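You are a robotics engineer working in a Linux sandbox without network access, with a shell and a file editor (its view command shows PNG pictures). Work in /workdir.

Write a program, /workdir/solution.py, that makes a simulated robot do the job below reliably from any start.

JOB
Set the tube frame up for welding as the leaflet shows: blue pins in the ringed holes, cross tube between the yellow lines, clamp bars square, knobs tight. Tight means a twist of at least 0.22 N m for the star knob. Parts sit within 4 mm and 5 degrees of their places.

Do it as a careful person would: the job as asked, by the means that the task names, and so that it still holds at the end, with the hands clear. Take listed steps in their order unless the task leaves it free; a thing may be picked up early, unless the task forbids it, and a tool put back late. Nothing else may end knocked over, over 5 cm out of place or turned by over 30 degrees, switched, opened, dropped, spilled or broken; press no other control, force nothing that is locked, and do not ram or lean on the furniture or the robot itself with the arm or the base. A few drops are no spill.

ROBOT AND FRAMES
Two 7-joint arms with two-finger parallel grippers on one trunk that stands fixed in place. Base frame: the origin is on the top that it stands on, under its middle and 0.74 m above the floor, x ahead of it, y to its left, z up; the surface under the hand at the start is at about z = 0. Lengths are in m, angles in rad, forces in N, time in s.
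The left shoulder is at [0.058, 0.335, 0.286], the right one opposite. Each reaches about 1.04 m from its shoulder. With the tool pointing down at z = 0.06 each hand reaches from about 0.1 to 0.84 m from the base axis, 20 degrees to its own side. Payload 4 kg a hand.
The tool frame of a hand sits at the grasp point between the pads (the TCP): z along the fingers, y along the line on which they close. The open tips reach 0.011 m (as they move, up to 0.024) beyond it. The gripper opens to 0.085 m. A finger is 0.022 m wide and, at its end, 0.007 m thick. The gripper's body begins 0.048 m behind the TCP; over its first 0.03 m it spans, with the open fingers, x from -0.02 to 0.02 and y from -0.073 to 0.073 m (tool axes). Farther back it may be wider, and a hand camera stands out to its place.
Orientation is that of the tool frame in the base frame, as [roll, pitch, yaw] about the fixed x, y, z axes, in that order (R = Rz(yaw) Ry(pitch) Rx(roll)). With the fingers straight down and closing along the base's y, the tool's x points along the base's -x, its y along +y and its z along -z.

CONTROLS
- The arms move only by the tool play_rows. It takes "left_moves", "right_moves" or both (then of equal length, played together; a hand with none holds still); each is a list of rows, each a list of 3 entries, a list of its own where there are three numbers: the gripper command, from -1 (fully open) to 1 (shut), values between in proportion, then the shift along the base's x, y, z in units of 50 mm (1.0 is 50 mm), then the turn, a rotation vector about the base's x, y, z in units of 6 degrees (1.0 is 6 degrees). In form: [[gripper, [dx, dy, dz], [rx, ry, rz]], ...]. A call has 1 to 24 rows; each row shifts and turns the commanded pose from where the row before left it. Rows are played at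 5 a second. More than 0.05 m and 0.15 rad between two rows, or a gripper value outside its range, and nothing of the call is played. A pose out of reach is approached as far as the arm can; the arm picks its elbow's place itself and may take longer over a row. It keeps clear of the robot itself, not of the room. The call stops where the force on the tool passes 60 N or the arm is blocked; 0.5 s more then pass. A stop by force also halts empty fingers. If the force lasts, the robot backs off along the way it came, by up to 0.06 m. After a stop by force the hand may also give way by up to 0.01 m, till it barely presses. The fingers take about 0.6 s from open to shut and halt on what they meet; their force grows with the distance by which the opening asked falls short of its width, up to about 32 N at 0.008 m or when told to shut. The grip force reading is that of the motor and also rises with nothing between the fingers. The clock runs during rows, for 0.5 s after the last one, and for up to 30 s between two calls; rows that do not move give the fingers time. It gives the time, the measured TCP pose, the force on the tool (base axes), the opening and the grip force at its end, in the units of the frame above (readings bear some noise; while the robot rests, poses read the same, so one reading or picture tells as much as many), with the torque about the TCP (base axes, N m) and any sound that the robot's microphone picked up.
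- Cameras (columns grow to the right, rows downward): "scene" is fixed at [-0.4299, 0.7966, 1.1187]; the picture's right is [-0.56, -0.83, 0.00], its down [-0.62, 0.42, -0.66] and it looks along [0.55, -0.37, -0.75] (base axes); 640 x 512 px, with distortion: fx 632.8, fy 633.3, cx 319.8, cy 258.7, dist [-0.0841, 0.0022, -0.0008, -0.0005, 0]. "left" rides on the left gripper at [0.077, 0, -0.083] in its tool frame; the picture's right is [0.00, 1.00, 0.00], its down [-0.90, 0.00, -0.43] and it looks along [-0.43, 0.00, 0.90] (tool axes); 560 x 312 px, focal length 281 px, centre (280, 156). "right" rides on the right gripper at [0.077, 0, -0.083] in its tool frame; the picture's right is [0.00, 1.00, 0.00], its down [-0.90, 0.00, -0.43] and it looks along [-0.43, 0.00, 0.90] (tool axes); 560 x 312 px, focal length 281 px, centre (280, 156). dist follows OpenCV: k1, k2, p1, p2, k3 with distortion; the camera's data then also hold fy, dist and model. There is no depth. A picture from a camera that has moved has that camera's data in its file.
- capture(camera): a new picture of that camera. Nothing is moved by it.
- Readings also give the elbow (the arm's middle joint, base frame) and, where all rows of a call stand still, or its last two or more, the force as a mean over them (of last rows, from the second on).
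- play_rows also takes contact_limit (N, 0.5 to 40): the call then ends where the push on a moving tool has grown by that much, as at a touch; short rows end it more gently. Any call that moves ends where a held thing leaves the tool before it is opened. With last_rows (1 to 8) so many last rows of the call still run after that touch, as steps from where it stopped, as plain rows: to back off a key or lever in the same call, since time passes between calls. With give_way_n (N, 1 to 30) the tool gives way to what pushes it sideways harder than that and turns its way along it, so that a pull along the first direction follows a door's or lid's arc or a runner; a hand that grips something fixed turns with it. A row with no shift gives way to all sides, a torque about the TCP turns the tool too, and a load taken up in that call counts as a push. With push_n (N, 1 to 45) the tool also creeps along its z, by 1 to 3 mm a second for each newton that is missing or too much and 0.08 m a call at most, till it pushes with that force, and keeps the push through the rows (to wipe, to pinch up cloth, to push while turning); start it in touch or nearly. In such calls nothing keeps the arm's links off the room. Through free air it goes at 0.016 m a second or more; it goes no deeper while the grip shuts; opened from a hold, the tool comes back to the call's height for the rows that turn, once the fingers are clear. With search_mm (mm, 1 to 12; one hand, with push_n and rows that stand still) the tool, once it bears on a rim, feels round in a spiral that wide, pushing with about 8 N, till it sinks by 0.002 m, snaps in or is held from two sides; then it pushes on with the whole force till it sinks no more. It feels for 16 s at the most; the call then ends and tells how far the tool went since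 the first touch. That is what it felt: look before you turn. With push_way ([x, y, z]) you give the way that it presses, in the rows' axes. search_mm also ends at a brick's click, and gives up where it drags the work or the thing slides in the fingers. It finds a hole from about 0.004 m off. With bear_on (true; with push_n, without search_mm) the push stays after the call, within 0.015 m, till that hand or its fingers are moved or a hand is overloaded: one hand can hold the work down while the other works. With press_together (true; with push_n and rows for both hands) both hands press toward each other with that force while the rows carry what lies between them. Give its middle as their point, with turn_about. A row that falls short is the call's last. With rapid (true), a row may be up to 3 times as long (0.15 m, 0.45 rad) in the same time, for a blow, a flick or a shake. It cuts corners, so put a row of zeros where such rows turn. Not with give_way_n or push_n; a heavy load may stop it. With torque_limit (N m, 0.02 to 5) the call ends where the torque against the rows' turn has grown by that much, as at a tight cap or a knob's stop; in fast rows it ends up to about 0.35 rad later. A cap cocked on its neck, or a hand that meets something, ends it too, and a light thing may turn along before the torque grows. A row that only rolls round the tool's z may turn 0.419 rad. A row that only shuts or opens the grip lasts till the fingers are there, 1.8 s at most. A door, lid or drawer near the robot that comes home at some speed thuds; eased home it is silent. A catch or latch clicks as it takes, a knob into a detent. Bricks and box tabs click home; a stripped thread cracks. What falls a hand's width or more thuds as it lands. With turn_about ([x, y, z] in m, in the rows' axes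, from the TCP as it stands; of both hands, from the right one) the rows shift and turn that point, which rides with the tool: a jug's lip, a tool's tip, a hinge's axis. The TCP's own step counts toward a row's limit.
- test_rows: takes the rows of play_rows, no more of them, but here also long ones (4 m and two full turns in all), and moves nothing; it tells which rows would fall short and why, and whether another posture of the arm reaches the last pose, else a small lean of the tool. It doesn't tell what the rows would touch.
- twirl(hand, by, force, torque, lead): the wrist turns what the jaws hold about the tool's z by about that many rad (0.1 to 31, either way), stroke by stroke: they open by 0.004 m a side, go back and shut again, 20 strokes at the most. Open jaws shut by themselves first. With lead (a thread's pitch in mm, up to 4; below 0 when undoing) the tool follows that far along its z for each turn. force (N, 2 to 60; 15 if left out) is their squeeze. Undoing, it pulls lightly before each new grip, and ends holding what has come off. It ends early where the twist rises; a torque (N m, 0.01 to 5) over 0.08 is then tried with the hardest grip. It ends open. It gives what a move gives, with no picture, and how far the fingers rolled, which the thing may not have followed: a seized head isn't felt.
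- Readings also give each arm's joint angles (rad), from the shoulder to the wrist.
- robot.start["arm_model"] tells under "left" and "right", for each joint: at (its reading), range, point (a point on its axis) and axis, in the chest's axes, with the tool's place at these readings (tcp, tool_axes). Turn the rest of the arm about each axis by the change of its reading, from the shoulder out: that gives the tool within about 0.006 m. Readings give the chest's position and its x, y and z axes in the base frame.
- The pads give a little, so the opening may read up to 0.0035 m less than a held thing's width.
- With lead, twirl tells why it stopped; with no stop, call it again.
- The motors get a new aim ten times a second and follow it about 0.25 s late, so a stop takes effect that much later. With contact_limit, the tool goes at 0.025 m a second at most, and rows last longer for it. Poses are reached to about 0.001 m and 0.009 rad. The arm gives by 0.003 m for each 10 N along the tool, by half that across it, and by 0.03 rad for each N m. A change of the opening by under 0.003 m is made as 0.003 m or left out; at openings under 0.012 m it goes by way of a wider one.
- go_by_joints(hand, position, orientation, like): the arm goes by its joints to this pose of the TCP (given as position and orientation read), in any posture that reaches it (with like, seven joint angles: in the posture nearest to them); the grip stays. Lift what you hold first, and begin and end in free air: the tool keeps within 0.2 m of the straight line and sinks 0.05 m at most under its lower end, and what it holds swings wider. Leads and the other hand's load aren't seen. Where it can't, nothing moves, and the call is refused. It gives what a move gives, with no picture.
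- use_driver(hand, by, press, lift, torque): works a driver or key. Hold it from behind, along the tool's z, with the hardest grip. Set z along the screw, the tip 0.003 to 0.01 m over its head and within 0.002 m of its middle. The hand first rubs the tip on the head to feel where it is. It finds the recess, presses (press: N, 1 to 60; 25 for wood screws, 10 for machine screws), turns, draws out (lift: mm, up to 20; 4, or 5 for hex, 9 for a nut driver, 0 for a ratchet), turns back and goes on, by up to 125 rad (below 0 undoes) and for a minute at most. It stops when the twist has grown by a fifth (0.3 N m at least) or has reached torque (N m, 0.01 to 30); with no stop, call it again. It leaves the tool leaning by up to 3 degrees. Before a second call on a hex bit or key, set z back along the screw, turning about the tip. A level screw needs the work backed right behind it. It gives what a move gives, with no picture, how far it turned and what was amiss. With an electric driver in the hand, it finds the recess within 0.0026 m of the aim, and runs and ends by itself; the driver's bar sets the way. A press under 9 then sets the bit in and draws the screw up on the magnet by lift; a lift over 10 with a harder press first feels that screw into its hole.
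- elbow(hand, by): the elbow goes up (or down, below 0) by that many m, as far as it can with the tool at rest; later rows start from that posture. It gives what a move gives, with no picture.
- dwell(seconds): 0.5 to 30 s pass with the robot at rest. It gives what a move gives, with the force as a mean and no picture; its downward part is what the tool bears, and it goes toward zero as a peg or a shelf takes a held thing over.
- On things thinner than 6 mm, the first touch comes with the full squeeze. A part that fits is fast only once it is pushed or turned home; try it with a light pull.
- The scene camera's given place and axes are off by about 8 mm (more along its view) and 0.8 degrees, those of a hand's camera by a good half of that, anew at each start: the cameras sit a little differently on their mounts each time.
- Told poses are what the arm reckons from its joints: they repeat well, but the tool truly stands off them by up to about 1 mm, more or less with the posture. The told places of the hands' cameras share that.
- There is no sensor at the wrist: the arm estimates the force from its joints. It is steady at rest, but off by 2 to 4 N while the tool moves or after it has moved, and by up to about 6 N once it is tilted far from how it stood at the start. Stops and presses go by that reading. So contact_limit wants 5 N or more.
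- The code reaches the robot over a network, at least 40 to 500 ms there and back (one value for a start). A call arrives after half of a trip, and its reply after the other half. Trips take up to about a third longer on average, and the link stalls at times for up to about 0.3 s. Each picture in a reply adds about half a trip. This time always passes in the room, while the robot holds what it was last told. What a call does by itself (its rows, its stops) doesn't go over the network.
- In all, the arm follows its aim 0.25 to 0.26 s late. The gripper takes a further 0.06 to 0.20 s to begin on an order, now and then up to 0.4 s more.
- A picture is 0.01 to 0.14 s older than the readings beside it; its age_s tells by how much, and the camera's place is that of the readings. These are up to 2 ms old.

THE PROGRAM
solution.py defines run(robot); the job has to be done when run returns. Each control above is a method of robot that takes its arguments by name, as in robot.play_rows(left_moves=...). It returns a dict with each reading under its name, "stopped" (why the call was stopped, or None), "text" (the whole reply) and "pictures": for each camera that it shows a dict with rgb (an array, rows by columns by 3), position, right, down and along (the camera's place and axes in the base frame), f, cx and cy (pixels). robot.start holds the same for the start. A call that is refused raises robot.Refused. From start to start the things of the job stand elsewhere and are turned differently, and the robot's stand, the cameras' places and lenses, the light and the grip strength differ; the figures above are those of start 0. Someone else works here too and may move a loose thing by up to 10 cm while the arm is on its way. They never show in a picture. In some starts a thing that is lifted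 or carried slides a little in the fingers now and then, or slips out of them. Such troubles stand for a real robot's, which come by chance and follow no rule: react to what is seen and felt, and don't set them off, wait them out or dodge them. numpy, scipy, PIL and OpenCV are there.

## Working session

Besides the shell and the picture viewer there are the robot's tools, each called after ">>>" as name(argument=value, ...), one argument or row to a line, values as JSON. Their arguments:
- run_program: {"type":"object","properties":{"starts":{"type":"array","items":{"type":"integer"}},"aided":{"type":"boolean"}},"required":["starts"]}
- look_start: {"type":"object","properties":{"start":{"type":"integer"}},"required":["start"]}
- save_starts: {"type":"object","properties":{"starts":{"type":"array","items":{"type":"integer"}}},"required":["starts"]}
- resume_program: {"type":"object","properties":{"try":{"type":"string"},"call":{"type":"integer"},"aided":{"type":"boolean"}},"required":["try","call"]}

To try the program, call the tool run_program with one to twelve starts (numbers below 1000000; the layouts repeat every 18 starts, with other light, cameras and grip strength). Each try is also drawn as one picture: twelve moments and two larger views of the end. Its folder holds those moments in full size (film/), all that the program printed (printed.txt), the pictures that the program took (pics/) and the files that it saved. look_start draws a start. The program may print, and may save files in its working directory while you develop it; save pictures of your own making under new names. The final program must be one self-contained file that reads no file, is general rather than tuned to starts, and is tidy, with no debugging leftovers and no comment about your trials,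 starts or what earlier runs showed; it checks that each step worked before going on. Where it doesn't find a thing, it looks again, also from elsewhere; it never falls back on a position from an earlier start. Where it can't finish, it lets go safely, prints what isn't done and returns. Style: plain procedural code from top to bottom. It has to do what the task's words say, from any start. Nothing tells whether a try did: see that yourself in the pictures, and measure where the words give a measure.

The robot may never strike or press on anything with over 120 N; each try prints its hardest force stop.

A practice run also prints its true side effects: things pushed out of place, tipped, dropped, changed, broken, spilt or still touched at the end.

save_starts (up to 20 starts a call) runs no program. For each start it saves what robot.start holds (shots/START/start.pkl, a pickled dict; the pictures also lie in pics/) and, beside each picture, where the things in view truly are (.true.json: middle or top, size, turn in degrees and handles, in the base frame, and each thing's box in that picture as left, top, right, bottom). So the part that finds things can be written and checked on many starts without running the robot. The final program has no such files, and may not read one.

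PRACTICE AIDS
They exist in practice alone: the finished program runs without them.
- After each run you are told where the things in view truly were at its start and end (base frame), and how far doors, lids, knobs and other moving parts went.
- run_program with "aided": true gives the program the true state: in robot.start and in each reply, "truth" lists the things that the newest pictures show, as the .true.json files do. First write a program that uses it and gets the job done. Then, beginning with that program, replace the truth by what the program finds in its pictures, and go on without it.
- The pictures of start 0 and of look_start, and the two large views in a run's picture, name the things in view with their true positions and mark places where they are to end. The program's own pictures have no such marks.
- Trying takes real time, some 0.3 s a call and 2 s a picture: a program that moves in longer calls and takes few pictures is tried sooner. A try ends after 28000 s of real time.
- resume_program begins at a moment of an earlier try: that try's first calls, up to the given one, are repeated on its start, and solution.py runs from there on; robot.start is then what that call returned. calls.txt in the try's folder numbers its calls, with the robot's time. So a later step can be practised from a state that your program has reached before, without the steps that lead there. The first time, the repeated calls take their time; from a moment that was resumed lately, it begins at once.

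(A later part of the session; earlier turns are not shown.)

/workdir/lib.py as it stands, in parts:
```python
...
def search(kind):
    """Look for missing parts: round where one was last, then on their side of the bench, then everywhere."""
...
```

```bash
cd /workdir && cat src/65_move.py
```

```text
# ---------------------------------------------------------------- picking up and setting down

def settle(hand, goal):
    """Shift to a pose, and again while the hand stays off it."""
    for gain in (1.0, 1.0, 0.6, 0.6, 0.6):
        miss = difference(goal, pose_now(hand))
        if np.linalg.norm(miss[:2]) < 0.0004 and abs(miss[2]) < 0.001 and np.abs(miss[3:]).max() < 0.008:
            return
        must_shift(hand, pose_now(hand) + gain * miss, 0.015)


def feel_to(hand, goal, step, force):
    """Move gently toward a pose till something is felt; returns how far off the hand is then."""
    for _ in range(3):
        before = pose_now(hand)
        stop = shift(hand, goal, step, contact_limit=force)
        heed(hand, stop if stop and "as much as was asked" not in stop else None)
        if not stop or np.linalg.norm((pose_now(hand) - before)[:3]) < 0.0015:
            break
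    return np.linalg.norm((goal - pose_now(hand))[:3])


def pose_to_hold(part, held, near):
    """The tool pose closest to near at which the held part would lie as this one does."""
    turns = alike_turns(part.kind, False)
    if part.kind == "pin" or (part.kind == "knob" and not part.views):
        turns = np.array([spin(np.radians(k)) for k in range(360)])
    axes = part.axes @ turns @ held.axes.T
    axes = axes[np.argmax(np.einsum("nij,ij->n", axes, axes_of(near)))]
    return pose_of(part.at - axes @ held.at, axes)


def held_in_room(hand):
    pose, held = pose_now(hand), W.held[hand]
    return new_part(held.kind, pose[:3] + axes_of(pose) @ held.at, axes_of(pose) @ held.axes)


def set_held(hand, part):
    pose = pose_now(hand)
    W.held[hand] = new_part(part.kind, (part.at - pose[:3]) @ axes_of(pose), axes_of(pose).T @ part.axes)


def look_again(hand, part):
    """Measure a part once more from right above it, since someone may have moved it."""
    view = look(hand)
    seen = fitted(part, [view], FLAT)
    change = seen.at - part.at
    if seen.quality < 0.6 or np.linalg.norm(change) > 0.005:
        for other in loose(part.kind):
            if other is not part and is_gone(other, [view]):
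                mislaid(other)
        mislaid(part)
        find_parts([view], part.kind)
        for other in loose(part.kind):
            other.sure &= not any(other_view is view for other_view in other.views)
        raise Trouble("the %s is no longer where it was" % part.kind)
    if part.kind == "long tube":
        change -= part.axes[:, 0] * (change @ part.axes[:, 0])
    part.at, part.axes = part.at + change, seen.axes
    update_map(view)


def take_hold(move):
    """Go to a part and shut the jaws on it."""
    hand, part = move.hand, move.part
    held, width = as_held(part.kind, move.grip), W.grips[part.kind].width[move.grip]
    take_over(hand)
    set_jaws(hand, width + move.play)
    try:
        travel(hand, raised(move.pick, HOVER))
        look_again(hand, part)
        pose = pose_to_hold(part, held, move.pick)
        if not can_follow(hand, line(pose_now(hand), pose, 0.02)):
            raise OutOfReach("the %s hand can't get down to the %s" % (hand, part.kind))
    except OutOfReach:
        W.refused[hand].append(move.pick)
        raise
    settle(hand, raised(pose, corners_of(part)[:, 2].max() - pose[2] + tip_length(width) + 0.006))
    part.sure = False
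    if feel_to(hand, pose, 0.005, 12) > 0.003:
        W.refused[hand].append(move.pick)
        raise Trouble("the fingers met something beside the %s" % part.kind)
    set_jaws(hand, 0.0)
    narrowest = 0.02 if part.kind == "knob" and not move.place else width - 0.0035
    if not narrowest < opening(hand) < width + 0.0035:
        W.refused[hand].append(move.pick)
        raise Trouble("the %s was not gripped" % part.kind)
    forget(part)
    set_held(hand, part)
    W.held[hand].at[1], W.held[hand].axes = held.at[1], held.axes
    W.came_from = (held_in_room(hand), pose_now(hand))


def lift(hand, step=0.02):
    must_shift(hand, raised(pose_now(hand), HOVER), step)


def let_go(hand):
    """Open the jaws a little and draw the hand clear; returns the part as it was left."""
    part, fingers = held_in_room(hand), axes_of(pose_now(hand))[:, 2]
    W.held[hand] = None
    W.parts.append(part)
    set_jaws(hand, opening(hand) + release_play(part))
    if tipping(part):
        must_shift(hand, moved(pose_now(hand), -0.03 * unit(fingers * [1, 1, 0]) + 0.001 * UP), 0.004)
    lift(hand)
    return part


def view_of_held(hand):
    """A view of the held part; a tube's end doesn't show in front of another tube."""
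    view, part = look(hand), held_in_room(hand)
    if part.kind in TUBES:
        ends = project(view, corners_of(part, top_face(part)))
        if any(covered(view, end, TUBES) for end in ends[in_view(view, ends)]):
            return look_aside(hand, 0.04 * part.axes[:, 0])
    return view


def measure_in_hand(hand):
    """Find how the held part sits between the fingers; if not about as it was gripped, it has slid or swung."""
    view, part, axes = view_of_held(hand), held_in_room(hand), axes_of(pose_now(hand))
    seen = fitted(part, [view], AS_GRIPPED, frame=axes)
    slid = np.linalg.norm(seen.at - part.at) > 0.003
    if slid or seen.quality < 0.6:
        shifts = (0, -0.006, 0.006)[:1 if part.kind == "long tube" else 3]
        guesses = [new_part(part.kind, part.at + axes @ (x, 0, z), turned(swung * axes[:, 1]) @ part.axes)
                   for x, z, swung in itertools.product(shifts, (0, 0.006), (0, -0.2, 0.2))]
        other = max((fitted(guess, [view], SLID, frame=axes) for guess in guesses), key=quality)
        seen = other if other.quality > max(seen.quality + (0.05 if slid else 0.3), 0.85) else seen
    if seen.quality > 0.6:
        set_held(hand, seen)


def lower(hand, goal, rim):
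    """Lower the held part onto its seat, feeling round for that if the part lands on a rim this high."""
    feel_to(hand, raised(goal, -0.003), 0.002, 10)
    if pose_now(hand)[2] > goal[2] + 0.003 and rim:
        play(hand, [still_row(hand)] * 3, push_n=14, search_mm=5, push_way=[0, 0, -1])
        feel_to(hand, raised(pose_now(hand), goal[2] - 0.003 - pose_now(hand)[2]), 0.002, 10)
        if pose_now(hand)[2] > goal[2] + 0.4 * rim:
            raise Trouble("the %s would not go down into its place" % W.held[hand].kind)


def screw_on(hand):
    """Turn the held knob, which is on its stud, till it is tight."""
    for _ in range(7):
        stop = note(W.robot.twirl(hand=hand, by=15, lead=KNOB_PITCH, torque=KNOB_TORQUE))["stopped"]
        if stop:
            break
    W.grip[hand] = 1 - opening(hand) / 0.0425
    if "torque asked" not in (stop or ""):
        let_go(hand)
        raise Trouble("the knob did not come tight: %s" % stop)


def set_down(hand, target, near, place=None):
    """Carry the held part to a target, lower it till it rests, and let go; returns it as it was left."""
    aside = np.zeros(3) if place is None else spin(W.plate[2]) @ place.aside
    rim = RIM[target.kind] if over_plate(target.at) or in_pin_block(target) else 0.0
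    try:
        travel(hand, raised(near, HOVER))
        measure_in_hand(hand)
        if not arrived(hand, raised(near, HOVER)):
            must_shift(hand, raised(near, HOVER))
        goal = pose_to_hold(target, W.held[hand], near)
        if not can_follow(hand, line(pose_now(hand), goal, 0.02)):
            raise OutOfReach("the %s hand can't get down with the %s" % (hand, target.kind))
    except OutOfReach:
        W.refused[hand].append(near)
        raise
    settle(hand, raised(moved(goal, aside), max(rim + 0.006, 0.012)))
    if place is not None and place.kind == "knob":
        lower(hand, raised(goal, KNOB_THREAD), rim - KNOB_THREAD)
        screw_on(hand)
    else:
        lower(hand, raised(moved(goal, aside), -0.003 * tipping(target)), rim)
    if aside.any():
        slide_to(hand, moved(goal, -0.3 * aside))
    return let_go(hand)


def slide_to(hand, goal):
    """Slide the held part on its seat to a pose, or till it meets something."""
    goal = raised(goal, pose_now(hand)[2] - goal[2])
    for gain in (1.0, 0.8, 0.6):
        miss = difference(goal, pose_now(hand))
        along = abs(miss[:3] @ held_in_room(hand).axes[:, 0])
        if gain == 1.0 or along > 0.0003 or abs(miss[3]) > 0.012:
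            feel_to(hand, pose_now(hand) + gain * miss, 0.001, 12)


def carry(move):
    take_hold(move)
    lift(move.hand, 0.012)
    return set_down(move.hand, move.target, move.put, move.place)


def adjust(move):
    """Put right a part that is nearly in its place, without lifting it."""
    hand = move.hand
    take_hold(move)
    if move.part.kind == "knob":
        screw_on(hand)
    else:
        goal = pose_to_hold(move.target, W.held[hand], pose_now(hand))
        slide_to(hand, moved(goal, -0.3 * spin(W.plate[2]) @ move.place.aside))
    return let_go(hand)


def set_free(hand):
    """Lower whatever is still between the fingers onto what is under it, and open them."""
    if W.held[hand] is not None:
        part, W.held[hand] = held_in_room(hand), None
        mislaid(part)
        if opening(hand) > 0.006:
            shift(hand, raised(pose_now(hand), -part.at[2]), 0.004, contact_limit=8)
    set_jaws(hand, max(opening(hand) + RELEASE_PLAY, 0.04))


def fishing_move(spot, play):
    """A move that takes a lump of a knob's size from as near this spot as the fingers can get."""
    steps = both_ways((0, 0.006, 0.012, 0.018))
    for offset in sorted(itertools.product(steps, steps, (0, 0.008, 0.016, 0.024, 0.032)), key=np.linalg.norm):
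        lump = new_part("knob", spot + spin(W.plate[2]) @ offset, spin(W.plate[2]))
        if any(hold_costs(hand, lump, lump, False, play)[1].min() < 1.5 for hand in HANDS):
            return choose_move([lump], W.places[-1], (detour_moves,), (play,))
    return None


def room_to_lift(hand, pose):
    poses = line(raised(pose, 0.02), raised(pose, HOVER), 0.01)
    return clearance(balls_at(poses, laden(opening(hand), W.held[hand])), things_on_bench(None)).mean()


def fish_out(kind, spot, play):
    """Take a pin or knob by feel, where no proper grip can be had, and leave it on a free spot."""
    move = fishing_move(spot, play)
    if move is None:
        raise Trouble("the fingers can't get at the %s" % kind)
    hand = move.hand
    take_over(hand)
    W.refused[hand].append(move.pick)
    set_jaws(hand, W.grips["knob"].width[move.grip] + play)
    travel(hand, raised(move.pick, HOVER))
    settle(hand, raised(move.pick, 0.04))
    feel_to(hand, move.pick, 0.004, 8)
    set_jaws(hand, 0.0)
    set_held(hand, new_part(kind, spot, np.eye(3)))
    W.in_doubt, W.came_from = True, None
    feel_to(hand, max((moved(pose_now(hand), aside) for aside in circle(0.02, 0.002, 8)),
                      key=lambda pose: room_to_lift(hand, pose)), 0.004, 8)
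    lift(hand, 0.012)
    travel(hand, raised(move.put, HOVER))
    set_free(hand)
    lift(hand)
```

```bash
cd /workdir && cat src/25_parts.py; cat dev/mont.py; cat dev/off.py
```

```text
# ---------------------------------------------------------------- the parts' shapes

def new_part(kind, at, axes):
    return SimpleNamespace(kind=kind, at=np.array(at, float), axes=np.array(axes, float), quality=0.0, shown=0.0,
                           views=[], sure=False)


def rings(*sizes, at=(0.0, 0.0, 0.0), count=20):
    return np.vstack([circle(radius, z, count) for radius, z in sizes]) + at


def bar_corners(kind):
    length, width, height = HALF[kind]
    cut = 2 * width if kind in MITRED else 0.0
    return np.array([(x * (length - cut * (y < 0)), y * width, z * height)
                     for z in (1, -1) for x, y in ((1, 1), (-1, 1), (-1, -1), (1, -1))])


# Each part as convex pieces.
PIECES = {kind: [bar_corners(kind)] for kind in TUBES + ("clamp bar",)}
PIECES["pin"] = [rings((0.0125, -0.011), (0.0125, 0.009), (0.0105, 0.011)), rings((0.008, -0.011), (0.008, -0.0255), (0.0065, -0.027))]
PIECES["knob"] = [rings((0.0115, -0.012), (0.0115, 0.012))] + [
    rings((0.0072, -0.001), (0.008, 0.0003), (0.008, 0.0107), (0.0072, 0.012), at=at, count=14) for at in circle(0.0145, count=5)]


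def corners_of(part, piece=None):
    return part.at + (np.vstack(PIECES[part.kind]) if piece is None else piece) @ part.axes.T


def spine_of(part):
    return part.at + np.linspace(-1, 1, 9)[:, None] * HALF[part.kind][0] * part.axes[:, 0]


def is_upright(part):
    return part.axes[2, 2] > 0.97


def in_pin_block(part):
    return part.kind == "pin" and is_upright(part) and abs(part.at[2] - 0.011 - PIN_BLOCK_TOP) < 0.003


def on_stud(part):
    studs = on_plate(STUDS)[:, :2]
    return np.linalg.norm(studs - part.at[:2], axis=1).min() < 0.012 and part.at[2] < PLATE_TOP + STUD_HEIGHT + 0.01


def top_face(part):
    """The corners, in order, of the side of a tube or bar that faces up most."""
    corners = PIECES[part.kind][0]
    k = 1 + np.argmax(np.abs(part.axes[2, 1:]))
    face = corners[corners[:, k] * part.axes[2, k] > 0]
    return face[np.argsort(np.arctan2(face[:, 3 - k] / HALF[part.kind][3 - k], face[:, 0]))]


def showing(part, view):
    """The pieces whose outlines can be seen, each with its tone, the nearest first. Of a shiny tube that is the top alone."""
    if part.kind in TUBES:
        return [(top_face(part), "pale")]
    facing = unit(view.at - part.at) @ part.axes[:, 2]
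    if part.kind == "pin":
        head, shank = zip(PIECES["pin"], ("blue", "any"))
        return [head] if is_upright(part) else [head, shank] if facing > -0.05 else [shank, head]
    pieces = [(piece, TONE[part.kind]) for piece in PIECES[part.kind]]
    if part.kind == "clamp bar" and is_upright(part) and not on_stud(part):
        return [(circle(0.0044, 0.005, 16), "black")] + pieces
    if part.kind == "knob" and abs(facing) > 0.45:
        return [(circle(0.004, 0.0115 * np.sign(facing), 28), "black")] + pieces
    return pieces


def hull_of(pixels):
    """The convex outline of pixels: the numbers of its corners and the outward normals of its sides."""
    order = cv2.convexHull(pixels.astype(np.float32), returnPoints=False)[:, 0]
    sides = pixels[np.roll(order, -1)] - pixels[order]
    return order, unit(sides[:, ::-1] * [1, -1])


def outside_by(corners, pixels):
    """How far pixels are outside the convex outline of corners."""
    order, normals = hull_of(corners)
    return (pixels @ normals.T - np.sum(corners[order] * normals, axis=1)).max(axis=-1)


def hiders(part, view):
    """The other known parts close to this one in the picture, as pixels of their corners and the height up to
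    which they hide its outline. In front of another tube a tube's outline doesn't show at any height."""
    own, near = project(view, corners_of(part)), []
    for other in W.parts:
        corners = corners_of(other)
        pixels = project(view, corners)
        if not same_part(part, other) and (pixels.min(axis=0) < own.max(axis=0) + 8).all() and (
                pixels.max(axis=0) > own.min(axis=0) - 8).all():
            near.append((pixels, np.inf if part.kind in TUBES and other.kind in TUBES else corners[:, 2].max()))
    return near


def same_part(part, other):
    return part.kind == other.kind and np.linalg.norm(part.at - other.at) < 0.016


def outline(part, view, hidden_by):
    """Samples along a part's outline in a view: points, pixels, outward normals, tones, and which ones show."""
    pieces = [(corners_of(part, piece), tone) for piece, tone in showing(part, view)]
    drawn = [project(view, corners) for corners, _ in pieces]
    samples = []
    for k, (corners, tone) in enumerate(pieces):
        order, normals = hull_of(drawn[k])
        after = np.roll(order, -1)
        counts = np.interp(np.linalg.norm(drawn[k][after] - drawn[k][order], axis=1), (2.5, 35, 400, 1200), (1, 14, 14, 60)).astype(int)
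        side = np.repeat(np.arange(len(order)), counts)
        share = (np.arange(len(side)) - (np.cumsum(counts) - counts)[side] + 1) / (counts[side] + 1)
        points = corners[order][side] + share[:, None] * (corners[after] - corners[order])[side]
        pixels = project(view, points)
        free = np.ones(len(points), bool)
        for j, (_, other_tone) in enumerate(pieces):
            if j < k or (j > k and other_tone == tone):
                free &= outside_by(drawn[j], pixels) > 0.7
        samples.append((points[free], pixels[free], normals[side][free], np.full(free.sum(), tone)))
    points, pixels, normals, tones = (np.concatenate(column) for column in zip(*samples))
    shown = in_view(view, pixels + 2 * normals) & unhidden(view.at[None], points)[0]
    if part.kind == "knob" and part.at[2] > PLATE_TOP + 0.025:
        shown &= (tones == "black") | (sample(view.tones["dark"], pixels + 4 * normals) < KNOB_GROUND)
    for corners, top in hidden_by:
        shown &= (points[:, 2] > top + 0.003) | (outside_by(corners, pixels) > 2.5)
    return points, pixels, normals, tones, shown


def outline_misses(part, view, hidden_by, reach):
    """For the outline's samples that show: how the pose moves them, how far off the picture's edge is,
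    and how clear that edge is; also the share of the outline that shows. A pin's shiny shank doesn't pull."""
    points, pixels, normals, tones, shown = outline(part, view, hidden_by)
    points, pixels, normals, tones = points[shown], pixels[shown], normals[shown], tones[shown]
    local = (points - view.at) @ view.axes
    pixel_size = np.linalg.norm(part.at - view.at) / view.f
    miss, clear = np.zeros((2, len(points)))
    for tone in set(tones):
        some = tones == tone
        found, slope = steepest(view.tones[tone], pixels[some], -normals[some],
                                1 if tone == "any" else np.ceil(max(2, reach / pixel_size)))
        miss[some], clear[some] = np.sum((found - pixels[some]) * normals[some], axis=1), np.clip(slope / 0.08 - 0.2, 0, 1)
    miss -= RED_BLEED * (part.kind == "clamp bar" and on_stud(part))
    push = np.column_stack([normals, -np.sum(normals * local[:, :2], axis=1) / local[:, 2]]) @ view.axes.T
    push *= (view.f / local[:, 2])[:, None]
    weight = (tones != "any") / (0.6 + 0.001 / pixel_size)
    return np.hstack([push, np.cross(points - part.at, push)]) * weight[:, None], miss * weight, clear, shown.mean()


def shows(view, points):
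    return in_view(view, project(view, points)) & unhidden(view.at[None], points)[0]


def fitted(part, views, freedom, reaches=(0.006, 0.003, 0.002), frame=np.eye(3)):
    """A copy of the part, moved to match its outline in the views.

    freedom tells how far it may be off: three shifts and three turns, along the axes of frame.
    """
    part, total = new_part(part.kind, part.at, part.axes), np.zeros(6)
    views = [view for view in views if shows(view, spine_of(part)).any()]
    hidden = [hiders(part, view) for view in views]
    stiffness, both = np.diag(1 / np.square(np.maximum(freedom, 1e-7))), np.kron(np.eye(2), frame)
    for reach in (*reaches, 0.002) if views else ():
        rows, misses, clears, shares = zip(*[outline_misses(part, view, hidden_by, reach)
                                             for view, hidden_by in zip(views, hidden)])
        rows, misses, clears, step = np.vstack(rows) @ both, np.concatenate(misses), np.concatenate(clears), np.zeros(6)
        for scale in (reach / 0.001, reach / 0.002, 0.6, 0.6):
            weight = clears / (1 + ((misses - rows @ step) / scale) ** 2) ** 2
            step = np.linalg.solve(rows.T * weight @ rows + stiffness, rows.T * weight @ misses - stiffness @ total)
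        total += step
        part.at, part.axes = part.at + frame @ step[:3], turned(frame @ step[3:]) @ part.axes
        part.quality = np.sum(clears * (np.abs(misses - rows @ step) < 1)) / max(len(misses), 12)
        part.shown, part.views = max(shares), views
    if views and part.kind == "pin" and is_upright(part):
        top = corners_of(part, circle(0.005, 0.011))
        part.quality *= max(np.mean(sample(view.tones["blue"], project(view, top)) > 0.35) for view in views)
    return part
import sys,glob,cv2,numpy as np
run=sys.argv[1]; fs=sorted(glob.glob(f'/workdir/runs/{run}/pics/*.png'),key=lambda f:(int(f.split('/')[-1].split('_')[0]),f))
cols=3
ims=[]
for a in sys.argv[2:]:
    if ':' in a:
        lo,hi=a.split(':'); sel=fs[int(lo or 0):int(hi) if hi else None]
    elif a[0]=='n': sel=[f for f in fs if int(f.split('/')[-1].split('_')[0])==int(a[1:])]
    else: sel=[fs[int(a)]]
    for f in sel:
        im=cv2.resize(cv2.imread(f),(560,312)); cv2.putText(im,f.split('/')[-1][:-4],(4,14),0,0.5,(0,255,255),1); ims.append(im)
while len(ims)%cols: ims.append(ims[0]*0)
cv2.imwrite('/workdir/view/a.png',np.vstack([np.hstack(ims[k:k+cols]) for k in range(0,len(ims),cols)]))
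import sys; sys.path.insert(0,'/workdir/dev')
from data import *
import json,re
def pics(run):
    fs=sorted(glob.glob(f'/workdir/runs/{run}/pics/*.png'),key=lambda f:(int(f.split('/')[-1].split('_')[0]),f))
    return [f for f in fs if not f.split('/')[-1].startswith('000')]
def vw(f,gap=0.032):
    j=json.load(open(f[:-4]+'.json')); j['rgb']=cv2.imread(f)[...,::-1].copy()
    return make_view(j,'left' if 'left' in f else 'right',gap)
def setup(run):
    r=R(); r.start=pickle.load(open('/workdir/shots/0/start.pkl','rb')); begin(r)
    fs=pics(run); txt=open(f'/workdir/runs/{run}/printed.txt').read()
    num=lambda s:np.array([float(x) for x in s.split()])
    for p,h,a,b in re.findall(r'p(\d+)\] calibrated (\w+) \[(.*?)\] \[(.*?)\]',txt):
        W.plate=W.plate_for[h]=num(a); W.mount[h]=num(b); p=int(p)
        W.white[h]=plate_colour([vw(f,.085) for f in fs[p-7:p]])
    m=re.search(r'survey leaflet \[(.*?)\]',txt); W.leaflet=num(m.group(1)) if m else None
    return [None]+fs
```

```bash
cd /workdir && grep -n "AS_GRIPPED\|SLID\|^FLAT\|KNOB_GROUND\|RIM" src/10_head.py; for f in runs/0{35,41,16,17,19,20,21,22,23,24,25,26,27}_start*/printed.txt; do [ -f $f ] && grep -H "in hand" $f | grep " knob at" | sed 's/ at \[.*| / /; s/printed.txt//; s/runs.//' ; done | awk '{print}' | cut -c1-150 | tail -90
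```

```text
32:KNOB_GROUND = -2.6  # the darkest tone against which a knob's outline shows
39:FLAT = (0.01, 0.01, 0, 0, 0, 0.3)
42:AS_GRIPPED = (0.005, 0.0005, 0.0002, 0.005, 0.005, 0.005)
43:SLID = (0.005, 0.0005, 0.003, 0.005, 0.08, 0.005)
46:RIM = {"pin": 0.016, "long tube": 0.022, "short tube": 0.022, "cross tube": 0.02, "clamp bar": 0.026, "knob": 0.016}
035_start90/:[557 802s p87]   in hand [-0.4 -0.1  0. ] turn [-0.  0.  0.]  knob err [ 0.5 -0.7  0.1] mm tilt 0 yaw 156.0
035_start90/:[586 1030s p90]   in hand [-0.5 -0.5  0.1] turn [-0. -0.  0.]  knob err [-1.  -0.8 -0.5] mm tilt 1 yaw -4.0
035_start90/:[620 1076s p94]   in hand [-0.1 -0.1  0. ] turn [0. 0. 0.]  knob err [-1.3  0.9  0.2] mm tilt 1 yaw -29.0
035_start91/:[426 684s p69]   in hand [-0.8  0.1  0. ] turn [0. 0. 0.]  knob err [-0.7  0.7 -0.8] mm tilt 1 yaw -43.0
035_start91/:[455 904s p72]   in hand [-0.3 -0.1 -0. ] turn [ 0. -0. -0.]  knob err [-1.1  1.4  0.6] mm tilt 1 yaw -62.0
041_start101/:[584 812s p86]   in hand [ 1. -0.  0.] turn [-0.  0.  0.]  knob err [-0.4  1.7 -0.1] mm tilt 0 yaw -65.0
041_start101/:[612 1023s p89]   in hand [-0.  0.  0.] turn [-0.  0.  0.]  knob err [-0.8  0.3 -0.5] mm tilt 0 yaw -57.0
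041_start102/:[483 722s p71]   in hand [ 0.9 -0.5  0. ] turn [-0.  0. -0.]  knob err [-1.3 -1.7  0.7] mm tilt 0 yaw 54.0
041_start102/:[507 944s p74]   in hand [0.8 0.1 0.1] turn [0. 0. 0.]  knob err [-1.   1.   0.6] mm tilt 0 yaw -40.0
041_start103/:[550 819s p89]   in hand [-3.5 -0.2  7.9] turn [-0. -2.  0.]  knob err [ 5.2 -1.7 -4.5] mm tilt 1 yaw 113.0
041_start103/:[673 1034s p108]   in hand [-0.5  0.   0. ] turn [ 0.  0. -0.]  knob err [-0.5  2.  -0.2] mm tilt 1 yaw -76.0
041_start103/:[752 1369s p117]   in hand [-0.1  0.2  0. ] turn [-0. -0.  0.]  knob err [0.2 0.8 1.6] mm tilt 90 yaw -176.0
041_start103/:[790 1452s p121]   in hand [-0.3  0.   0. ] turn [-0.1  0.   0. ]  knob err [ 1.2 -0.4 -0.6] mm tilt 1 yaw 147.0
041_start103/:[816 1485s p125]   in hand [0.4 0.1 0. ] turn [-0.  0.  0.]  knob err [ 1.1  0.7 -0.2] mm tilt 1 yaw 172.0
041_start104/:[506 671s p77]   in hand [-0.1  0.1  0. ] turn [ 0. -0. -0.]  knob err [-1.4  0.5  0.2] mm tilt 1 yaw -44.0
041_start104/:[531 877s p80]   in hand [ 0.4 -0.   0. ] turn [-0.  0.  0.]  knob err [ 1.5 -0.6 -0.3] mm tilt 1 yaw 131.0
041_start105/:[480 722s p73]   in hand [-0.5 -0.1  0. ] turn [-0.  0.  0.]  knob err [-1.5  0.6 -0.3] mm tilt 0 yaw -22.0
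041_start105/:[505 935s p76]   in hand [-0.3  0.   0. ] turn [0. 0. 0.]  knob err [-0.7  0.9  0.3] mm tilt 0 yaw -53.0
041_start106/:[496 690s p79]   in hand [ 0.8 -0.   0. ] turn [ 0.  0. -0.]  knob err [-0.7  1.6 -0.3] mm tilt 0 yaw -46.0
041_start106/:[522 910s p82]   in hand [0.2 0.  0. ] turn [ 0.  0. -0.]  knob err [-1.1  0.9 -0.5] mm tilt 1 yaw -40.0
041_start107/:[524 863s p76]   in hand [-0.6  0.4  0. ] turn [ 0.  0. -0.]  knob err [-0.7  1.5 -0. ] mm tilt 0 yaw -51.0
041_start107/:[549 1087s p79]   in hand [-0.2 -0.1  0. ] turn [ 0.  0. -0.]  knob err [-0.9  0.8  0.2] mm tilt 0 yaw -46.0
041_start112/:[474 720s p71]   in hand [-0.4  0.1  0. ] turn [ 0.  0. -0.]  knob err [-0.2  0.1 -0.4] mm tilt 1 yaw -80.0
041_start112/:[502 933s p74]   in hand [-0.  0.  0.] turn [0. 0. 0.]  knob err [ 0.9  0.8 -0.1] mm tilt 0 yaw -134.0
041_start116/:[541 735s p78]   in hand [0.5 0.4 0. ] turn [0.  0.1 0. ]  knob err [-0.1  0.5 -0.7] mm tilt 0 yaw -91.0
041_start116/:[571 968s p81]   in hand [0.6 0.1 0. ] turn [-0.   0.1  0. ]  knob err [-0.5  1.2 -0.2] mm tilt 1 yaw -95.0
041_start116/:[597 1001s p85]   in hand [-0.1  0.3  0. ] turn [ 0.  0. -0.]  knob err [1.1 0.7 0.3] mm tilt 1 yaw -132.0
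041_start90/:[572 818s p88]   in hand [-0.6 -0.2  0. ] turn [ 0.  0. -0.]  knob err [ 1.3 -1.5 -0.4] mm tilt 0 yaw 156.0
041_start90/:[601 1044s p91]   in hand [-1.5 -0.3  0.1] turn [-0. -0.  0.]  knob err [-1.2 -0.6 -0.9] mm tilt 1 yaw -5.0
041_start90/:[633 1090s p95]   in hand [-0.1 -0.2  0. ] turn [-0.  0.  0.]  knob err [-1.7  0.1  0.4] mm tilt 0 yaw -29.0
016_start36/:[487 761s p76]   in hand [-0.1  0.   0. ] turn [-0.  0.  0.]  knob err [ 0.8 -0.3 -0.3] mm tilt 0 yaw 156.0
016_start36/:[513 987s p79]   in hand [-0.4  0.2  0. ] turn [ 0. -0.  0.]  knob err [ 1.4  0.1 -0. ] mm tilt 1 yaw 175.0
016_start36/:[541 1024s p83]   in hand [0.6 0.  0. ] turn [ 0.  0. -0.]  knob err [0.5 1.  0.4] mm tilt 1 yaw -159.0
016_start37/:[457 609s p76]   in hand [0.2 0.1 0. ] turn [0. 0. 0.]  knob err [-0.5  1.2 -0.3] mm tilt 0 yaw -44.0
016_start37/:[484 824s p79]   in hand [0.7 0.2 0. ] turn [0. 0. 0.]  knob err [-0.9  1.5  0.1] mm tilt 1 yaw -62.0
016_start38/:[553 903s p83]   in hand [ 0.  -0.1  0. ] turn [ 0.  0. -0.]  knob err [-0.2  1.8 -0.1] mm tilt 0 yaw -96.0
016_start38/:[578 1117s p86]   in hand [0.5 0.4 0. ] turn [0. 0. 0.]  knob err [0.1 1.  0.2] mm tilt 1 yaw -64.0
016_start39/:[457 609s p72]   in hand [0.7 0.3 0. ] turn [0. 0. 0.]  knob err [-0.2  0.1  0.4] mm tilt 0 yaw -78.0
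016_start39/:[478 821s p75]   in hand [0.4 0.1 0. ] turn [ 0.  0. -0.]  knob err [1.8 1.4 0.1] mm tilt 0 yaw -159.0
016_start40/:[522 793s p82]   in hand [0.9 0.2 0. ] turn [ 0.  0. -0.]  knob err [-1.1  0.3 -0.1] mm tilt 0 yaw -93.0
016_start40/:[550 1019s p85]   in hand [ 1.  -0.2  0. ] turn [-0.  0.  0.]  knob err [0.4 2.5 1.3] mm tilt 1 yaw -134.0
016_start41/:[498 836s p80]   in hand [1.  0.2 0. ] turn [0. 0. 0.]  knob err [ 0.4 -0.4  0.4] mm tilt 0 yaw -116.0
016_start41/:[523 1062s p83]   in hand [0.8 0.3 0. ] turn [ 0.  0. -0.]  knob err [0.6 1.9 0.6] mm tilt 0 yaw -88.0
016_start42/:[488 696s p71]   in hand [1.3 0.3 0. ] turn [ 0.  0. -0.]  knob err [-0.9  0.1 -0.3] mm tilt 1 yaw -59.0
016_start42/:[518 919s p74]   in hand [-0.4  0.2  0. ] turn [ 0.  0. -0.]  knob err [-0.1  1.4 -0.5] mm tilt 0 yaw -95.0
016_start43/:[509 694s p76]   in hand [ 1.5 -0.1  0. ] turn [-0.  0.  0.]  knob err [-1.   1.2  0.2] mm tilt 0 yaw -91.0
016_start43/:[539 919s p79]   in hand [0.8 0.1 0. ] turn [0. 0. 0.]  knob err [ 1.7  2.4 -0.4] mm tilt 0 yaw -121.0
016_start44/:[531 851s p83]   in hand [1.6 0.1 0. ] turn [-0.  0.  0.]  knob err [-0.3  0.1 -0.3] mm tilt 0 yaw -91.0
016_start44/:[559 1085s p86]   in hand [-0.8 -0.1  0.1] turn [-0.   0.1 -0. ]  knob err [ 0.2  1.7 -0.3] mm tilt 0 yaw -98.0
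016_start44/:[590 1134s p90]   in hand [1.5 0.1 0. ] turn [ 0.  0. -0.]  knob err [2.3 1.8 0.7] mm tilt 0 yaw -136.0
016_start45/:[494 718s p76]   in hand [-1.2 -0.  -0. ] turn [ 0. -0. -0.]  knob err [-0.4  0.  -2.8] mm tilt 1 yaw -99.0
016_start45/:[521 940s p79]   in hand [0.  0.1 0. ] turn [-0.   0.1  0. ]  knob err [0.8 1.  0.1] mm tilt 1 yaw -144.0
017_start46/:[643 959s p100]   in hand [-1.2  0.3  0. ] turn [ 0. -0. -0.]  knob err [ 0.7 -1.  -0.9] mm tilt 2 yaw 100.0
017_start50/:[942 1801s p163]   in hand [-0.7 -0.1  0. ] turn [-0.  0. -0.]  knob err [ 0.7 -0.8 -0.3] mm tilt 0 yaw 140.0
017_start53/:[590 931s p90]   in hand [0.1 0.5 0. ] turn [ 0.  0. -0.]  knob err [-166.3  238.3  133.7] mm tilt 172 yaw -177.0
017_start55/:[591 852s p104]   in hand [1.4 0.2 0. ] turn [-0. -0.  0.]  knob err [-91.  290.4 128.5] mm tilt 158 yaw -140.0
020_start72/:[676 1003s p105]   in hand [-1.2 -0.1  0. ] turn [-0.  0.  0.]  knob err [-0.6  0.7  0.3] mm tilt 0 yaw -68.0
020_start72/:[708 1053s p109]   in hand [1.3 0.2 0. ] turn [-0.  0.  0.]  knob err [0.2 1.  0.4] mm tilt 1 yaw -87.0
020_start72/:[744 1301s p112]   in hand [-0.4 -0.1  0. ] turn [ 0.   0.1 -0. ]  knob err [ 0.5  1.2 -0.6] mm tilt 90 yaw -78.0
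020_start72/:[777 1370s p116]   in hand [-1.3  0.   0. ] turn [ 0. -0. -0.]  knob err [ 1.3 -0.4 -2.3] mm tilt 53 yaw -157.0
022_start72/:[80 1648s p10]   in hand [-0.6 -0.   0. ] turn [-0.   0.1 -0. ]  knob err [ 1.1 -1.1 -2.7] mm tilt 90 yaw 102.0
022_start72/:[125 1729s p14]   in hand [-0.4  0.1  0.1] turn [ 0. -0. -0.]  knob err [-1.5 -1.1 -0.6] mm tilt 0 yaw 22.0
022_start72/:[160 1778s p18]   in hand [0.2 0.1 0. ] turn [ 0.  0. -0.]  knob err [-0.6 -0.5 -0.5] mm tilt 0 yaw 38.0
025_start74/:[701 1094s p112]   in hand [0.4 0.2 0. ] turn [-0.  0.  0.]  knob err [ 1.8 -0.7 -0.2] mm tilt 0 yaw 139.0
025_start74/:[763 1373s p121]   in hand [-0.3  0.2  0. ] turn [-0.1 -0.   0.1]  knob err [ 1.  -1.1 -0.5] mm tilt 89 yaw 123.0
025_start74/:[809 1451s p128]   in hand [ 0.5 -0.3  0.1] turn [-0.  -0.1  0. ]  knob err [-1.3 -1.  -0.8] mm tilt 53 yaw 26.0
025_start74/:[836 1497s p132]   in hand [-0.2  0.   0.1] turn [-0. -0.  0.]  knob err [-0.9  0.5  0.5] mm tilt 1 yaw -86.0
025_start74/:[872 1552s p136]   in hand [0.5 0.1 0. ] turn [0. 0. 0.]  knob err [ 1.6 -0.1 -0.5] mm tilt 0 yaw -132.0
025_start76/:[733 1312s p104]   in hand [0.5 0.3 0. ] turn [ 0. -0. -0.]  knob err [-0.1 -0.3  1.1] mm tilt 90 yaw 153.0
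025_start76/:[784 1393s p113]   in hand [ 1.5 -0.   0. ] turn [ 0.  0. -0.]  knob err [-0.6  1.7 -0.7] mm tilt 1 yaw -76.0
025_start76/:[815 1641s p116]   in hand [0.3 0.1 0. ] turn [ 0.  -0.1  0. ]  knob err [-0.1 -0.7 -0.7] mm tilt 54 yaw 160.0
025_start76/:[855 1727s p120]   in hand [-0.7  0.   0.1] turn [0. 0. 0.]  knob err [-0.5  3.3 -1.7] mm tilt 3 yaw -81.0
025_start76/:[933 1868s p133]   in hand [ 1.4 -0.2  0. ] turn [-0. -0. -0.]  knob err [ 0.  -1.2 -0.2] mm tilt 53 yaw 113.0
025_start76/:[978 1965s p137]   in hand [-1.3  0.  -0. ] turn [ 0.  0. -0.]  knob err [-1.1  1.5 -3.1] mm tilt 3 yaw -17.0
025_start76/:[1007 2014s p141]   in hand [-0.9 -0.   0. ] turn [ 0.  0. -0.]  knob err [-0.8  1.6 -2.1] mm tilt 1 yaw -80.0
025_start77/:[772 995s p136]   in hand [ 0.3 -0.4  0. ] turn [-0.  0.  0.]  knob err [-0.4 -0.3 -0. ] mm tilt 1 yaw -66.0
025_start77/:[803 1224s p139]   in hand [ 0.3 -0.3  0.1] turn [ 0. -0. -0.]  knob err [-0.8  0.6 -0.1] mm tilt 2 yaw -53.0
025_start77/:[913 1391s p157]   in hand [ 0.6 -0.1  0.1] turn [ 0.  0. -0.]  knob err [ 0.8 -0.2  1.8] mm tilt 90 yaw -165.0
025_start77/:[943 1459s p161]   in hand [-1.7  0.1 -0. ] turn [-0.1  0.   0. ]  knob err [-4.2 -0.6 -1.4] mm tilt 95 yaw -70.0
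025_start77/:[974 1506s p165]   in hand [ 0.9 -0.   0. ] turn [-0. -0.  0.]  knob err [ 0.4 -1.3  1.6] mm tilt 53 yaw 155.0
025_start77/:[1009 1579s p169]   in hand [-0.2 -0.1 -0. ] turn [-0.  0.  0.]  knob err [-0.4 -0.7 -2.3] mm tilt 5 yaw 58.0
025_start77/:[1060 1651s p176]   in hand [0.5 0.2 0. ] turn [ 0. -0.  0.]  knob err [-1.6 -1.2  0.4] mm tilt 0 yaw 14.0
025_start80/:[745 1170s p109]   in hand [ 0.9 -0.   0. ] turn [-0.  0.  0.]  knob err [ 1.6  1.6 -0.3] mm tilt 0 yaw -91.0
025_start80/:[810 1478s p117]   in hand [-0.1 -0.   0. ] turn [-0. -0.  0.]  knob err [ 1.8 -1.4  0.2] mm tilt 90 yaw 139.0
025_start80/:[847 1541s p121]   in hand [0.1 0.2 0.1] turn [ 0. -0.  0.]  knob err [ 1.8 -0.9 -0.4] mm tilt 0 yaw -176.0
025_start80/:[996 1783s p143]   in hand [ 0.3 -0.   0. ] turn [-0.  0.  0.]  knob err [ 0.3 -1.1 -1.4] mm tilt 90 yaw 139.0
025_start80/:[1037 1876s p147]   in hand [-1.1  0.   0. ] turn [ 0.  -0.1  0. ]  knob err [ 0.2  0.2 -1.7] mm tilt 53 yaw -41.0
025_start80/:[1070 1935s p151]   in hand [0.7 0.  1.4] turn [-0.   4.2  0. ]  knob err [-0.2  1.1 -0.9] mm tilt 0 yaw -68.0
025_start80/:[1103 1991s p155]   in hand [ 0.1 -0.1  0. ] turn [0. 0. 0.]  knob err [-0.4  0.7  0.4] mm tilt 0 yaw -51.0
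025_start82/:[556 788s p87]   in hand [ 0.1 -0.   0. ] turn [-0.  0.  0.]  knob err [ 1.8 -0.2 -0.7] mm tilt 1 yaw 171.0
```

```bash
cd /workdir && ls runs/041_start103/pics/*.png | grep -v '/000' | sort -t/ -k4 -n | sed -n 88,90p; python3 - <<'E'
import cv2,glob
fs=sorted([f for f in glob.glob('/workdir/runs/041_start103/pics/*.png') if not f.split('/')[-1].startswith('000')],key=lambda f:(int(f.split('/')[-1].split('_')[0]),f))
a=cv2.imread(fs[88]); b=cv2.imread(fs[107])
import numpy as np
cv2.imwrite('/workdir/view/a.png',np.hstack([cv2.resize(x[60:312,150:410],None,fx=2.5,fy=2.5,interpolation=cv2.INTER_CUBIC) for x in (a,b)]))
E
```

```text
runs/041_start103/pics/591_right.png
runs/041_start103/pics/603_right.png
runs/041_start103/pics/618_right.png
```

View /workdir/view/a.png

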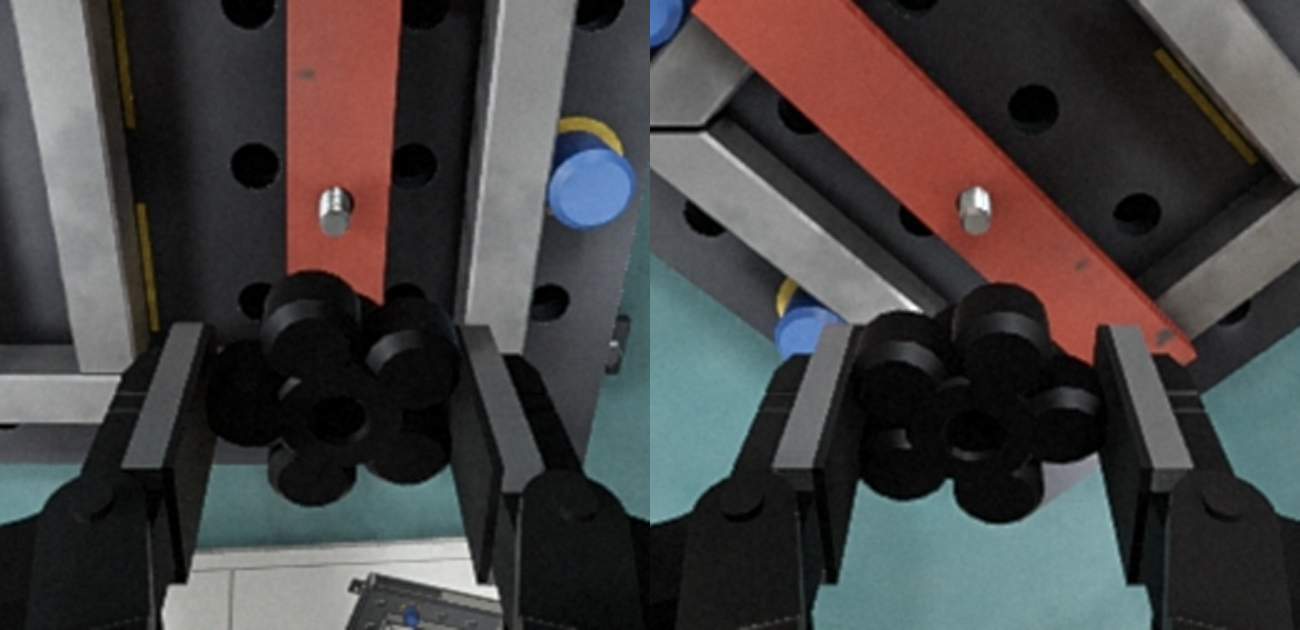

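```bash
cd /workdir && python3 - <<'E'
import glob,re,numpy as np
n=0
for f in sorted(glob.glob('runs/0*_start*/printed.txt')):
    if int(f[5:8])<16: continue
    L=open(f).read().split('\n')
    for i,l in enumerate(L):
        m=re.search(r'p(\d+)\]   in hand \[(.*?)\] turn \[(.*?)\] (NOT SEEN)? ?(.*?) at .*err \[(.*?)\] mm tilt (\S+)',l)
        if not m: continue
        n+=1
        e=np.array(m.group(2).split(),float); r=np.array(m.group(6).split(),float)
        if np.abs(r).max()>30: continue
        if (abs(e[2]+r[2])>2.2 or np.linalg.norm(e)>2.8) and int(m.group(7))<40:
            nxt=[x for x in L[i+1:i+5] if 'lowered' in x or 'Trouble' in x or 'search' in x]
            print(f[5:-12],'p'+m.group(1),m.group(5),m.group(4) or '','est',e,m.group(3),'err',r,'tilt',m.group(7),'true dz %.1f'%(e[2]+r[2]),'|',' '.join(x[x.find(']')+1:][:45] for x in nxt))
print(n)
E
```

```text
016_start37 p42 long tube  est [-0.   0.1  0. ]  0.  -0.   0.1 err [-0.1 -0.1  2.9] tilt 1 true dz 2.9 |    lowered [ -2.4   4.7   0.7 -21.8   5.1   1
016_start38 p77 clamp bar  est [ 1.3 -0.1 -0. ]  0. -0.  0. err [-0.8  1.2  2.7] tilt 3 true dz 2.7 |    lowered [ -0.2   0.2  -0.2  -6.5 -14.4  -0
016_start40 p58 short tube  est [-0.7  0.1  7.4] 0. 5. 0. err [-1.5  1.5 -3.7] tilt 4 true dz 3.7 |    lowered [ 0.  -0.  -2.  -2.8 -1.8 -3.7] [2
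016_start45 p76 knob  est [-1.2 -0.  -0. ]  0. -0. -0. err [-0.4  0.  -2.8] tilt 1 true dz -2.8 |    lowered [-0.2 -0.3  2.4  1.2 -2.8  3.5] [-
017_start46 p30 pin  est [ 2.9 -0.2  0. ]  0.  0. -0. err [-0.3 -2.2  2.7] tilt 0 true dz 2.7 |    lowered [ 0.6 -2.6  2.7 -2.1 -8.   0.2] [2
017_start46 p42 long tube  est [-0.  -0.3  6.1] -0.   0.9 -0.1 err [-0.8  1.5 -1.8] tilt 0 true dz 4.3 |    lowered [-0.5 -1.  -1.2  0.1 -5.   1.9] [0
017_start47 p52 short tube  est [-2.  -0.1  7.2] -0.   0.9  0.  err [-5.1 -0.9 -2.9] tilt 4 true dz 4.3 |    lowered [ -1.9  -0.6  -3.6 -10.6  90.5   3
017_start48 p107 pin NOT SEEN est [0. 0. 0.] 0. 0. 0. err [-1.  -6.7  7.6] tilt 2 true dz 7.6 |    lowered [ 0.3  0.5  8.  -0.9  7.2  1.6] [-
017_start49 p56 pin  est [ 0.5 -0.   0. ]  0. -0.  0. err [0.6 1.3 4. ] tilt 1 true dz 4.0 | Trouble: the pin would not go down into its p
017_start49 p57 pin  est [-3.9 -0.1  0. ]  0. -0. -0. err [-0.8 -1.9 -1.5] tilt 2 true dz -1.5 |    lowered [ 0.6 -0.4 -2.3 -1.  -3.7 -7.2] [0
017_start49 p64 pin  est [-4.6 -0.1  7. ]  0.  -1.8  0.  err [ 0.4 -2.5 -3.9] tilt 12 true dz 3.1 |    lowered [ 0.3 -1.   0.4  3.5  6.2  1.5] [-
017_start52 p26 pin  est [ 2.4 -0.   0. ]  0. -0. -0. err [ 2.4 -0.1  2.6] tilt 0 true dz 2.6 |    lowered [ 2.1  0.8  2.3 -1.  -5.   5.6] [0
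020_start69 p35 pin  est [1.  0.1 4.2]  0.  -5.5 -0.  err [-0.4  0.7  3.8] tilt 0 true dz 8.0 |    lowered [ 0.6  2.4  2.7  2.7 14.9 -6.6] [-
020_start70 p36 pin  est [1.9 0.2 0. ] -0. -0.  0. err [0.3 1.9 2.7] tilt 1 true dz 2.7 |    lowered [0.5 0.8 2.6 6.8 2.  1.7] [0.9, 1.
020_start71 p82 pin  est [-2.3  0.1  4.5] -0.   7.8  0.  err [-2.9  2.2 -2. ] tilt 1 true dz 2.5 |    lowered [ -4.5   1.2  -2.    4.2  16.6 -22
025_start74 p74 cross tube  est [ 9.3 -0.2  0.3]   0.  -10.8  -0.1 err [-4.6  6.8  3.5] tilt 0 true dz 3.8 |    lowered [ -0.1   6.8   4.4  68.2 -11.   -0
025_start74 p88 clamp bar  est [1.5 0.1 4.1] 0.  7.8 0.  err [ 0.1 -0.  -0. ] tilt 8 true dz 4.1 |    lowered [ 0.1  0.4  0.1 -1.5  4.2 -1.1] [-
025_start76 p64 cross tube NOT SEEN est [0. 0. 0.] 0. 0. 0. err [  1.5  -0.6 -17. ] tilt 15 true dz -17.0 |    lowered [ 0.2  0.  -0.  -3.7  1.  -0.6] [0
025_start76 p79 clamp bar NOT SEEN est [0. 0. 0.] 0. 0. 0. err [-11.4   2.9  22.4] tilt 29 true dz 22.4 |    lowered [ 0.5  0.4  8.6 -7.  -7.   3. ] [1
025_start76 p91 clamp bar  est [ 0.5  0.  -0. ]  0.  -0.1  0.  err [-0.7  1.5  3.9] tilt 3 true dz 3.9 |    lowered [-0.4  0.2  2.1  1.1 -5.4  3.6] [1
025_start76 p137 knob  est [-1.3  0.  -0. ]  0.  0. -0. err [-1.1  1.5 -3.1] tilt 3 true dz -3.1 |    lowered [-0.3 -0.3 -2.4  0.4  1.5  0.4] [1
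025_start77 p169 knob  est [-0.2 -0.1 -0. ] -0.  0.  0. err [-0.4 -0.7 -2.3] tilt 5 true dz -2.3 |    lowered [ 0.3  0.3  5.9 -4.3 19.5 -1.6] [4
025_start78 p95 long tube  est [3.9 0.1 0. ]  0.  -0.1  0.1 err [2.6 3.2 0.8] tilt 0 true dz 0.8 |    lowered [ 0.2 -0.8  2.8 -2.1 -8.   0.5] [0
025_start79 p88 long tube  est [0.3 0.1 6.3] -0.   5.3 -0.1 err [-1.  -1.7 -5.8] tilt 0 true dz 0.5 |    lowered [-0.3  0.  -3.4 -0.7 -6.5  1.4] [-
025_start81 p106 pin  est [0.8 0.1 4.4] -0.  -2.2 -0.  err [ 0.9  1.2 -0. ] tilt 0 true dz 4.4 |    lowered [ 0.2 -0.4 -0.4 -5.1  2.1  3.7] [-
025_start83 p44 pin  est [-2.1  0.1  3.9] -0.  -3.5 -0.  err [-1.6  1.  -3.5] tilt 11 true dz 0.4 |    lowered [-0.3  0.1  1.7  0.8  1.4 -1.5] [-
031_start110 p62 cross tube  est [ 9.5 -0.2  6.1]  0.  -9.9 -0.1 err [-6.9  9.5 -1.9] tilt 0 true dz 4.2 |    lowered [ 0.1  0.4  2.5 -0.9 -7.8 -1.3] [-
031_start110 p70 clamp bar  est [2.6 0.4 0. ]  0. -0.  0. err [-1.6  2.5  4.4] tilt 6 true dz 4.4 |    lowered [ -0.6   1.8  -1.4 -10.   -0.8   1
031_start90 p47 long tube  est [-0.  -0.1  0. ] -0. -0. -0. err [-0.7 -0.1  2.7] tilt 0 true dz 2.7 |    lowered [ 0.9 -0.9  2.4 -1.1  2.1 -3.5] [0
035_start110 p60 cross tube  est [-0.8 -0.   0. ]  0.  0. -0. err [ 0.6 -1.7  3.9] tilt 7 true dz 3.9 |    lowered [ 0.7  0.2  0.6 -2.   9.   1.6] [-
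035_start115 p75 clamp bar  est [ 2.9 -0.5  1. ] -0.   1.8 -0.  err [-1.9  1.6  1.3] tilt 2 true dz 2.3 |    lowered [-0.2  0.9  1.   8.3 -1.9 -5.6] [-
035_start116 p27 pin  est [ 0.9 -0.1  3.7]  0.  -1.4 -0.  err [-0.2 -0.9  0.3] tilt 0 true dz 4.0 |    lowered [ 0.2  0.2  1.2 -0.7 -3.9  1.4] [1
035_start74 p69 short tube  est [-2.  0.  0.] -0. -0.  0. err [-0.7  0.8  2.7] tilt 4 true dz 2.7 |    lowered [-0.4 -0.1  0.7 -1.4  7.   0.5] [-
036_start110 p7 cross tube  est [-2.8  0.3 -0. ]  0. -0. -0. err [-0.5  0.4 -1.5] tilt 1 true dz -1.5 |    lowered [ 0.2 -0.9 -1.  -1.6 12.6 -0.6] [-
036_start110 p15 clamp bar  est [2.8 0.3 0. ]  0. -0.  0. err [-2.1  3.2  4.6] tilt 6 true dz 4.6 |    lowered [-0.3  2.5 -1.3 -2.  -4.9 -1.7] [-
041_start103 p78 clamp bar  est [-0.2  0.3  0. ] 0. 0. 0. err [ 0.1 -0.1  3.2] tilt 0 true dz 3.2 |    lowered [ -0.2   0.7   1.9 -21.2   1.    5
041_start103 p89 knob  est [-3.5 -0.2  7.9] -0. -2.  0. err [ 5.2 -1.7 -4.5] tilt 1 true dz 3.4 |    lowered [ 0.2  1.2  1.  -5.6  1.3 -0.6] [- Trouble: the knob did not come tight: the gri
041_start104 p55 short tube  est [-0.9  0.2  6.5] 0.  2.7 0.  err [-3.5 -0.7 -2.7] tilt 4 true dz 3.8 |    lowered [  0.3  -2.4  -3.1 -36.9  81.9   5
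041_start107 p71 clamp bar  est [-0.5  0.3  0. ] 0.  0.  0.1 err [-0.4  0.1  2.7] tilt 4 true dz 2.7 |    lowered [ 0.1 -0.3  1.3  0.3  0.8 -3.7] [0
041_start116 p36 pin  est [0.9 0.4 3. ]  -0.  -14.2   0.  err [-1.3  1.2 -0.5] tilt 1 true dz 2.5 |    lowered [ -2.5   1.6   6.3  -4.3   1.2 -13
041_start116 p61 cross tube  est [-6.   0.4  1.6] 0.  0.2 0.  err [-4.4  4.1 -1.5] tilt 0 true dz 0.1 |    lowered [-2.1  2.7 -3.3 16.1 87.8 -0.9] [1
911
```

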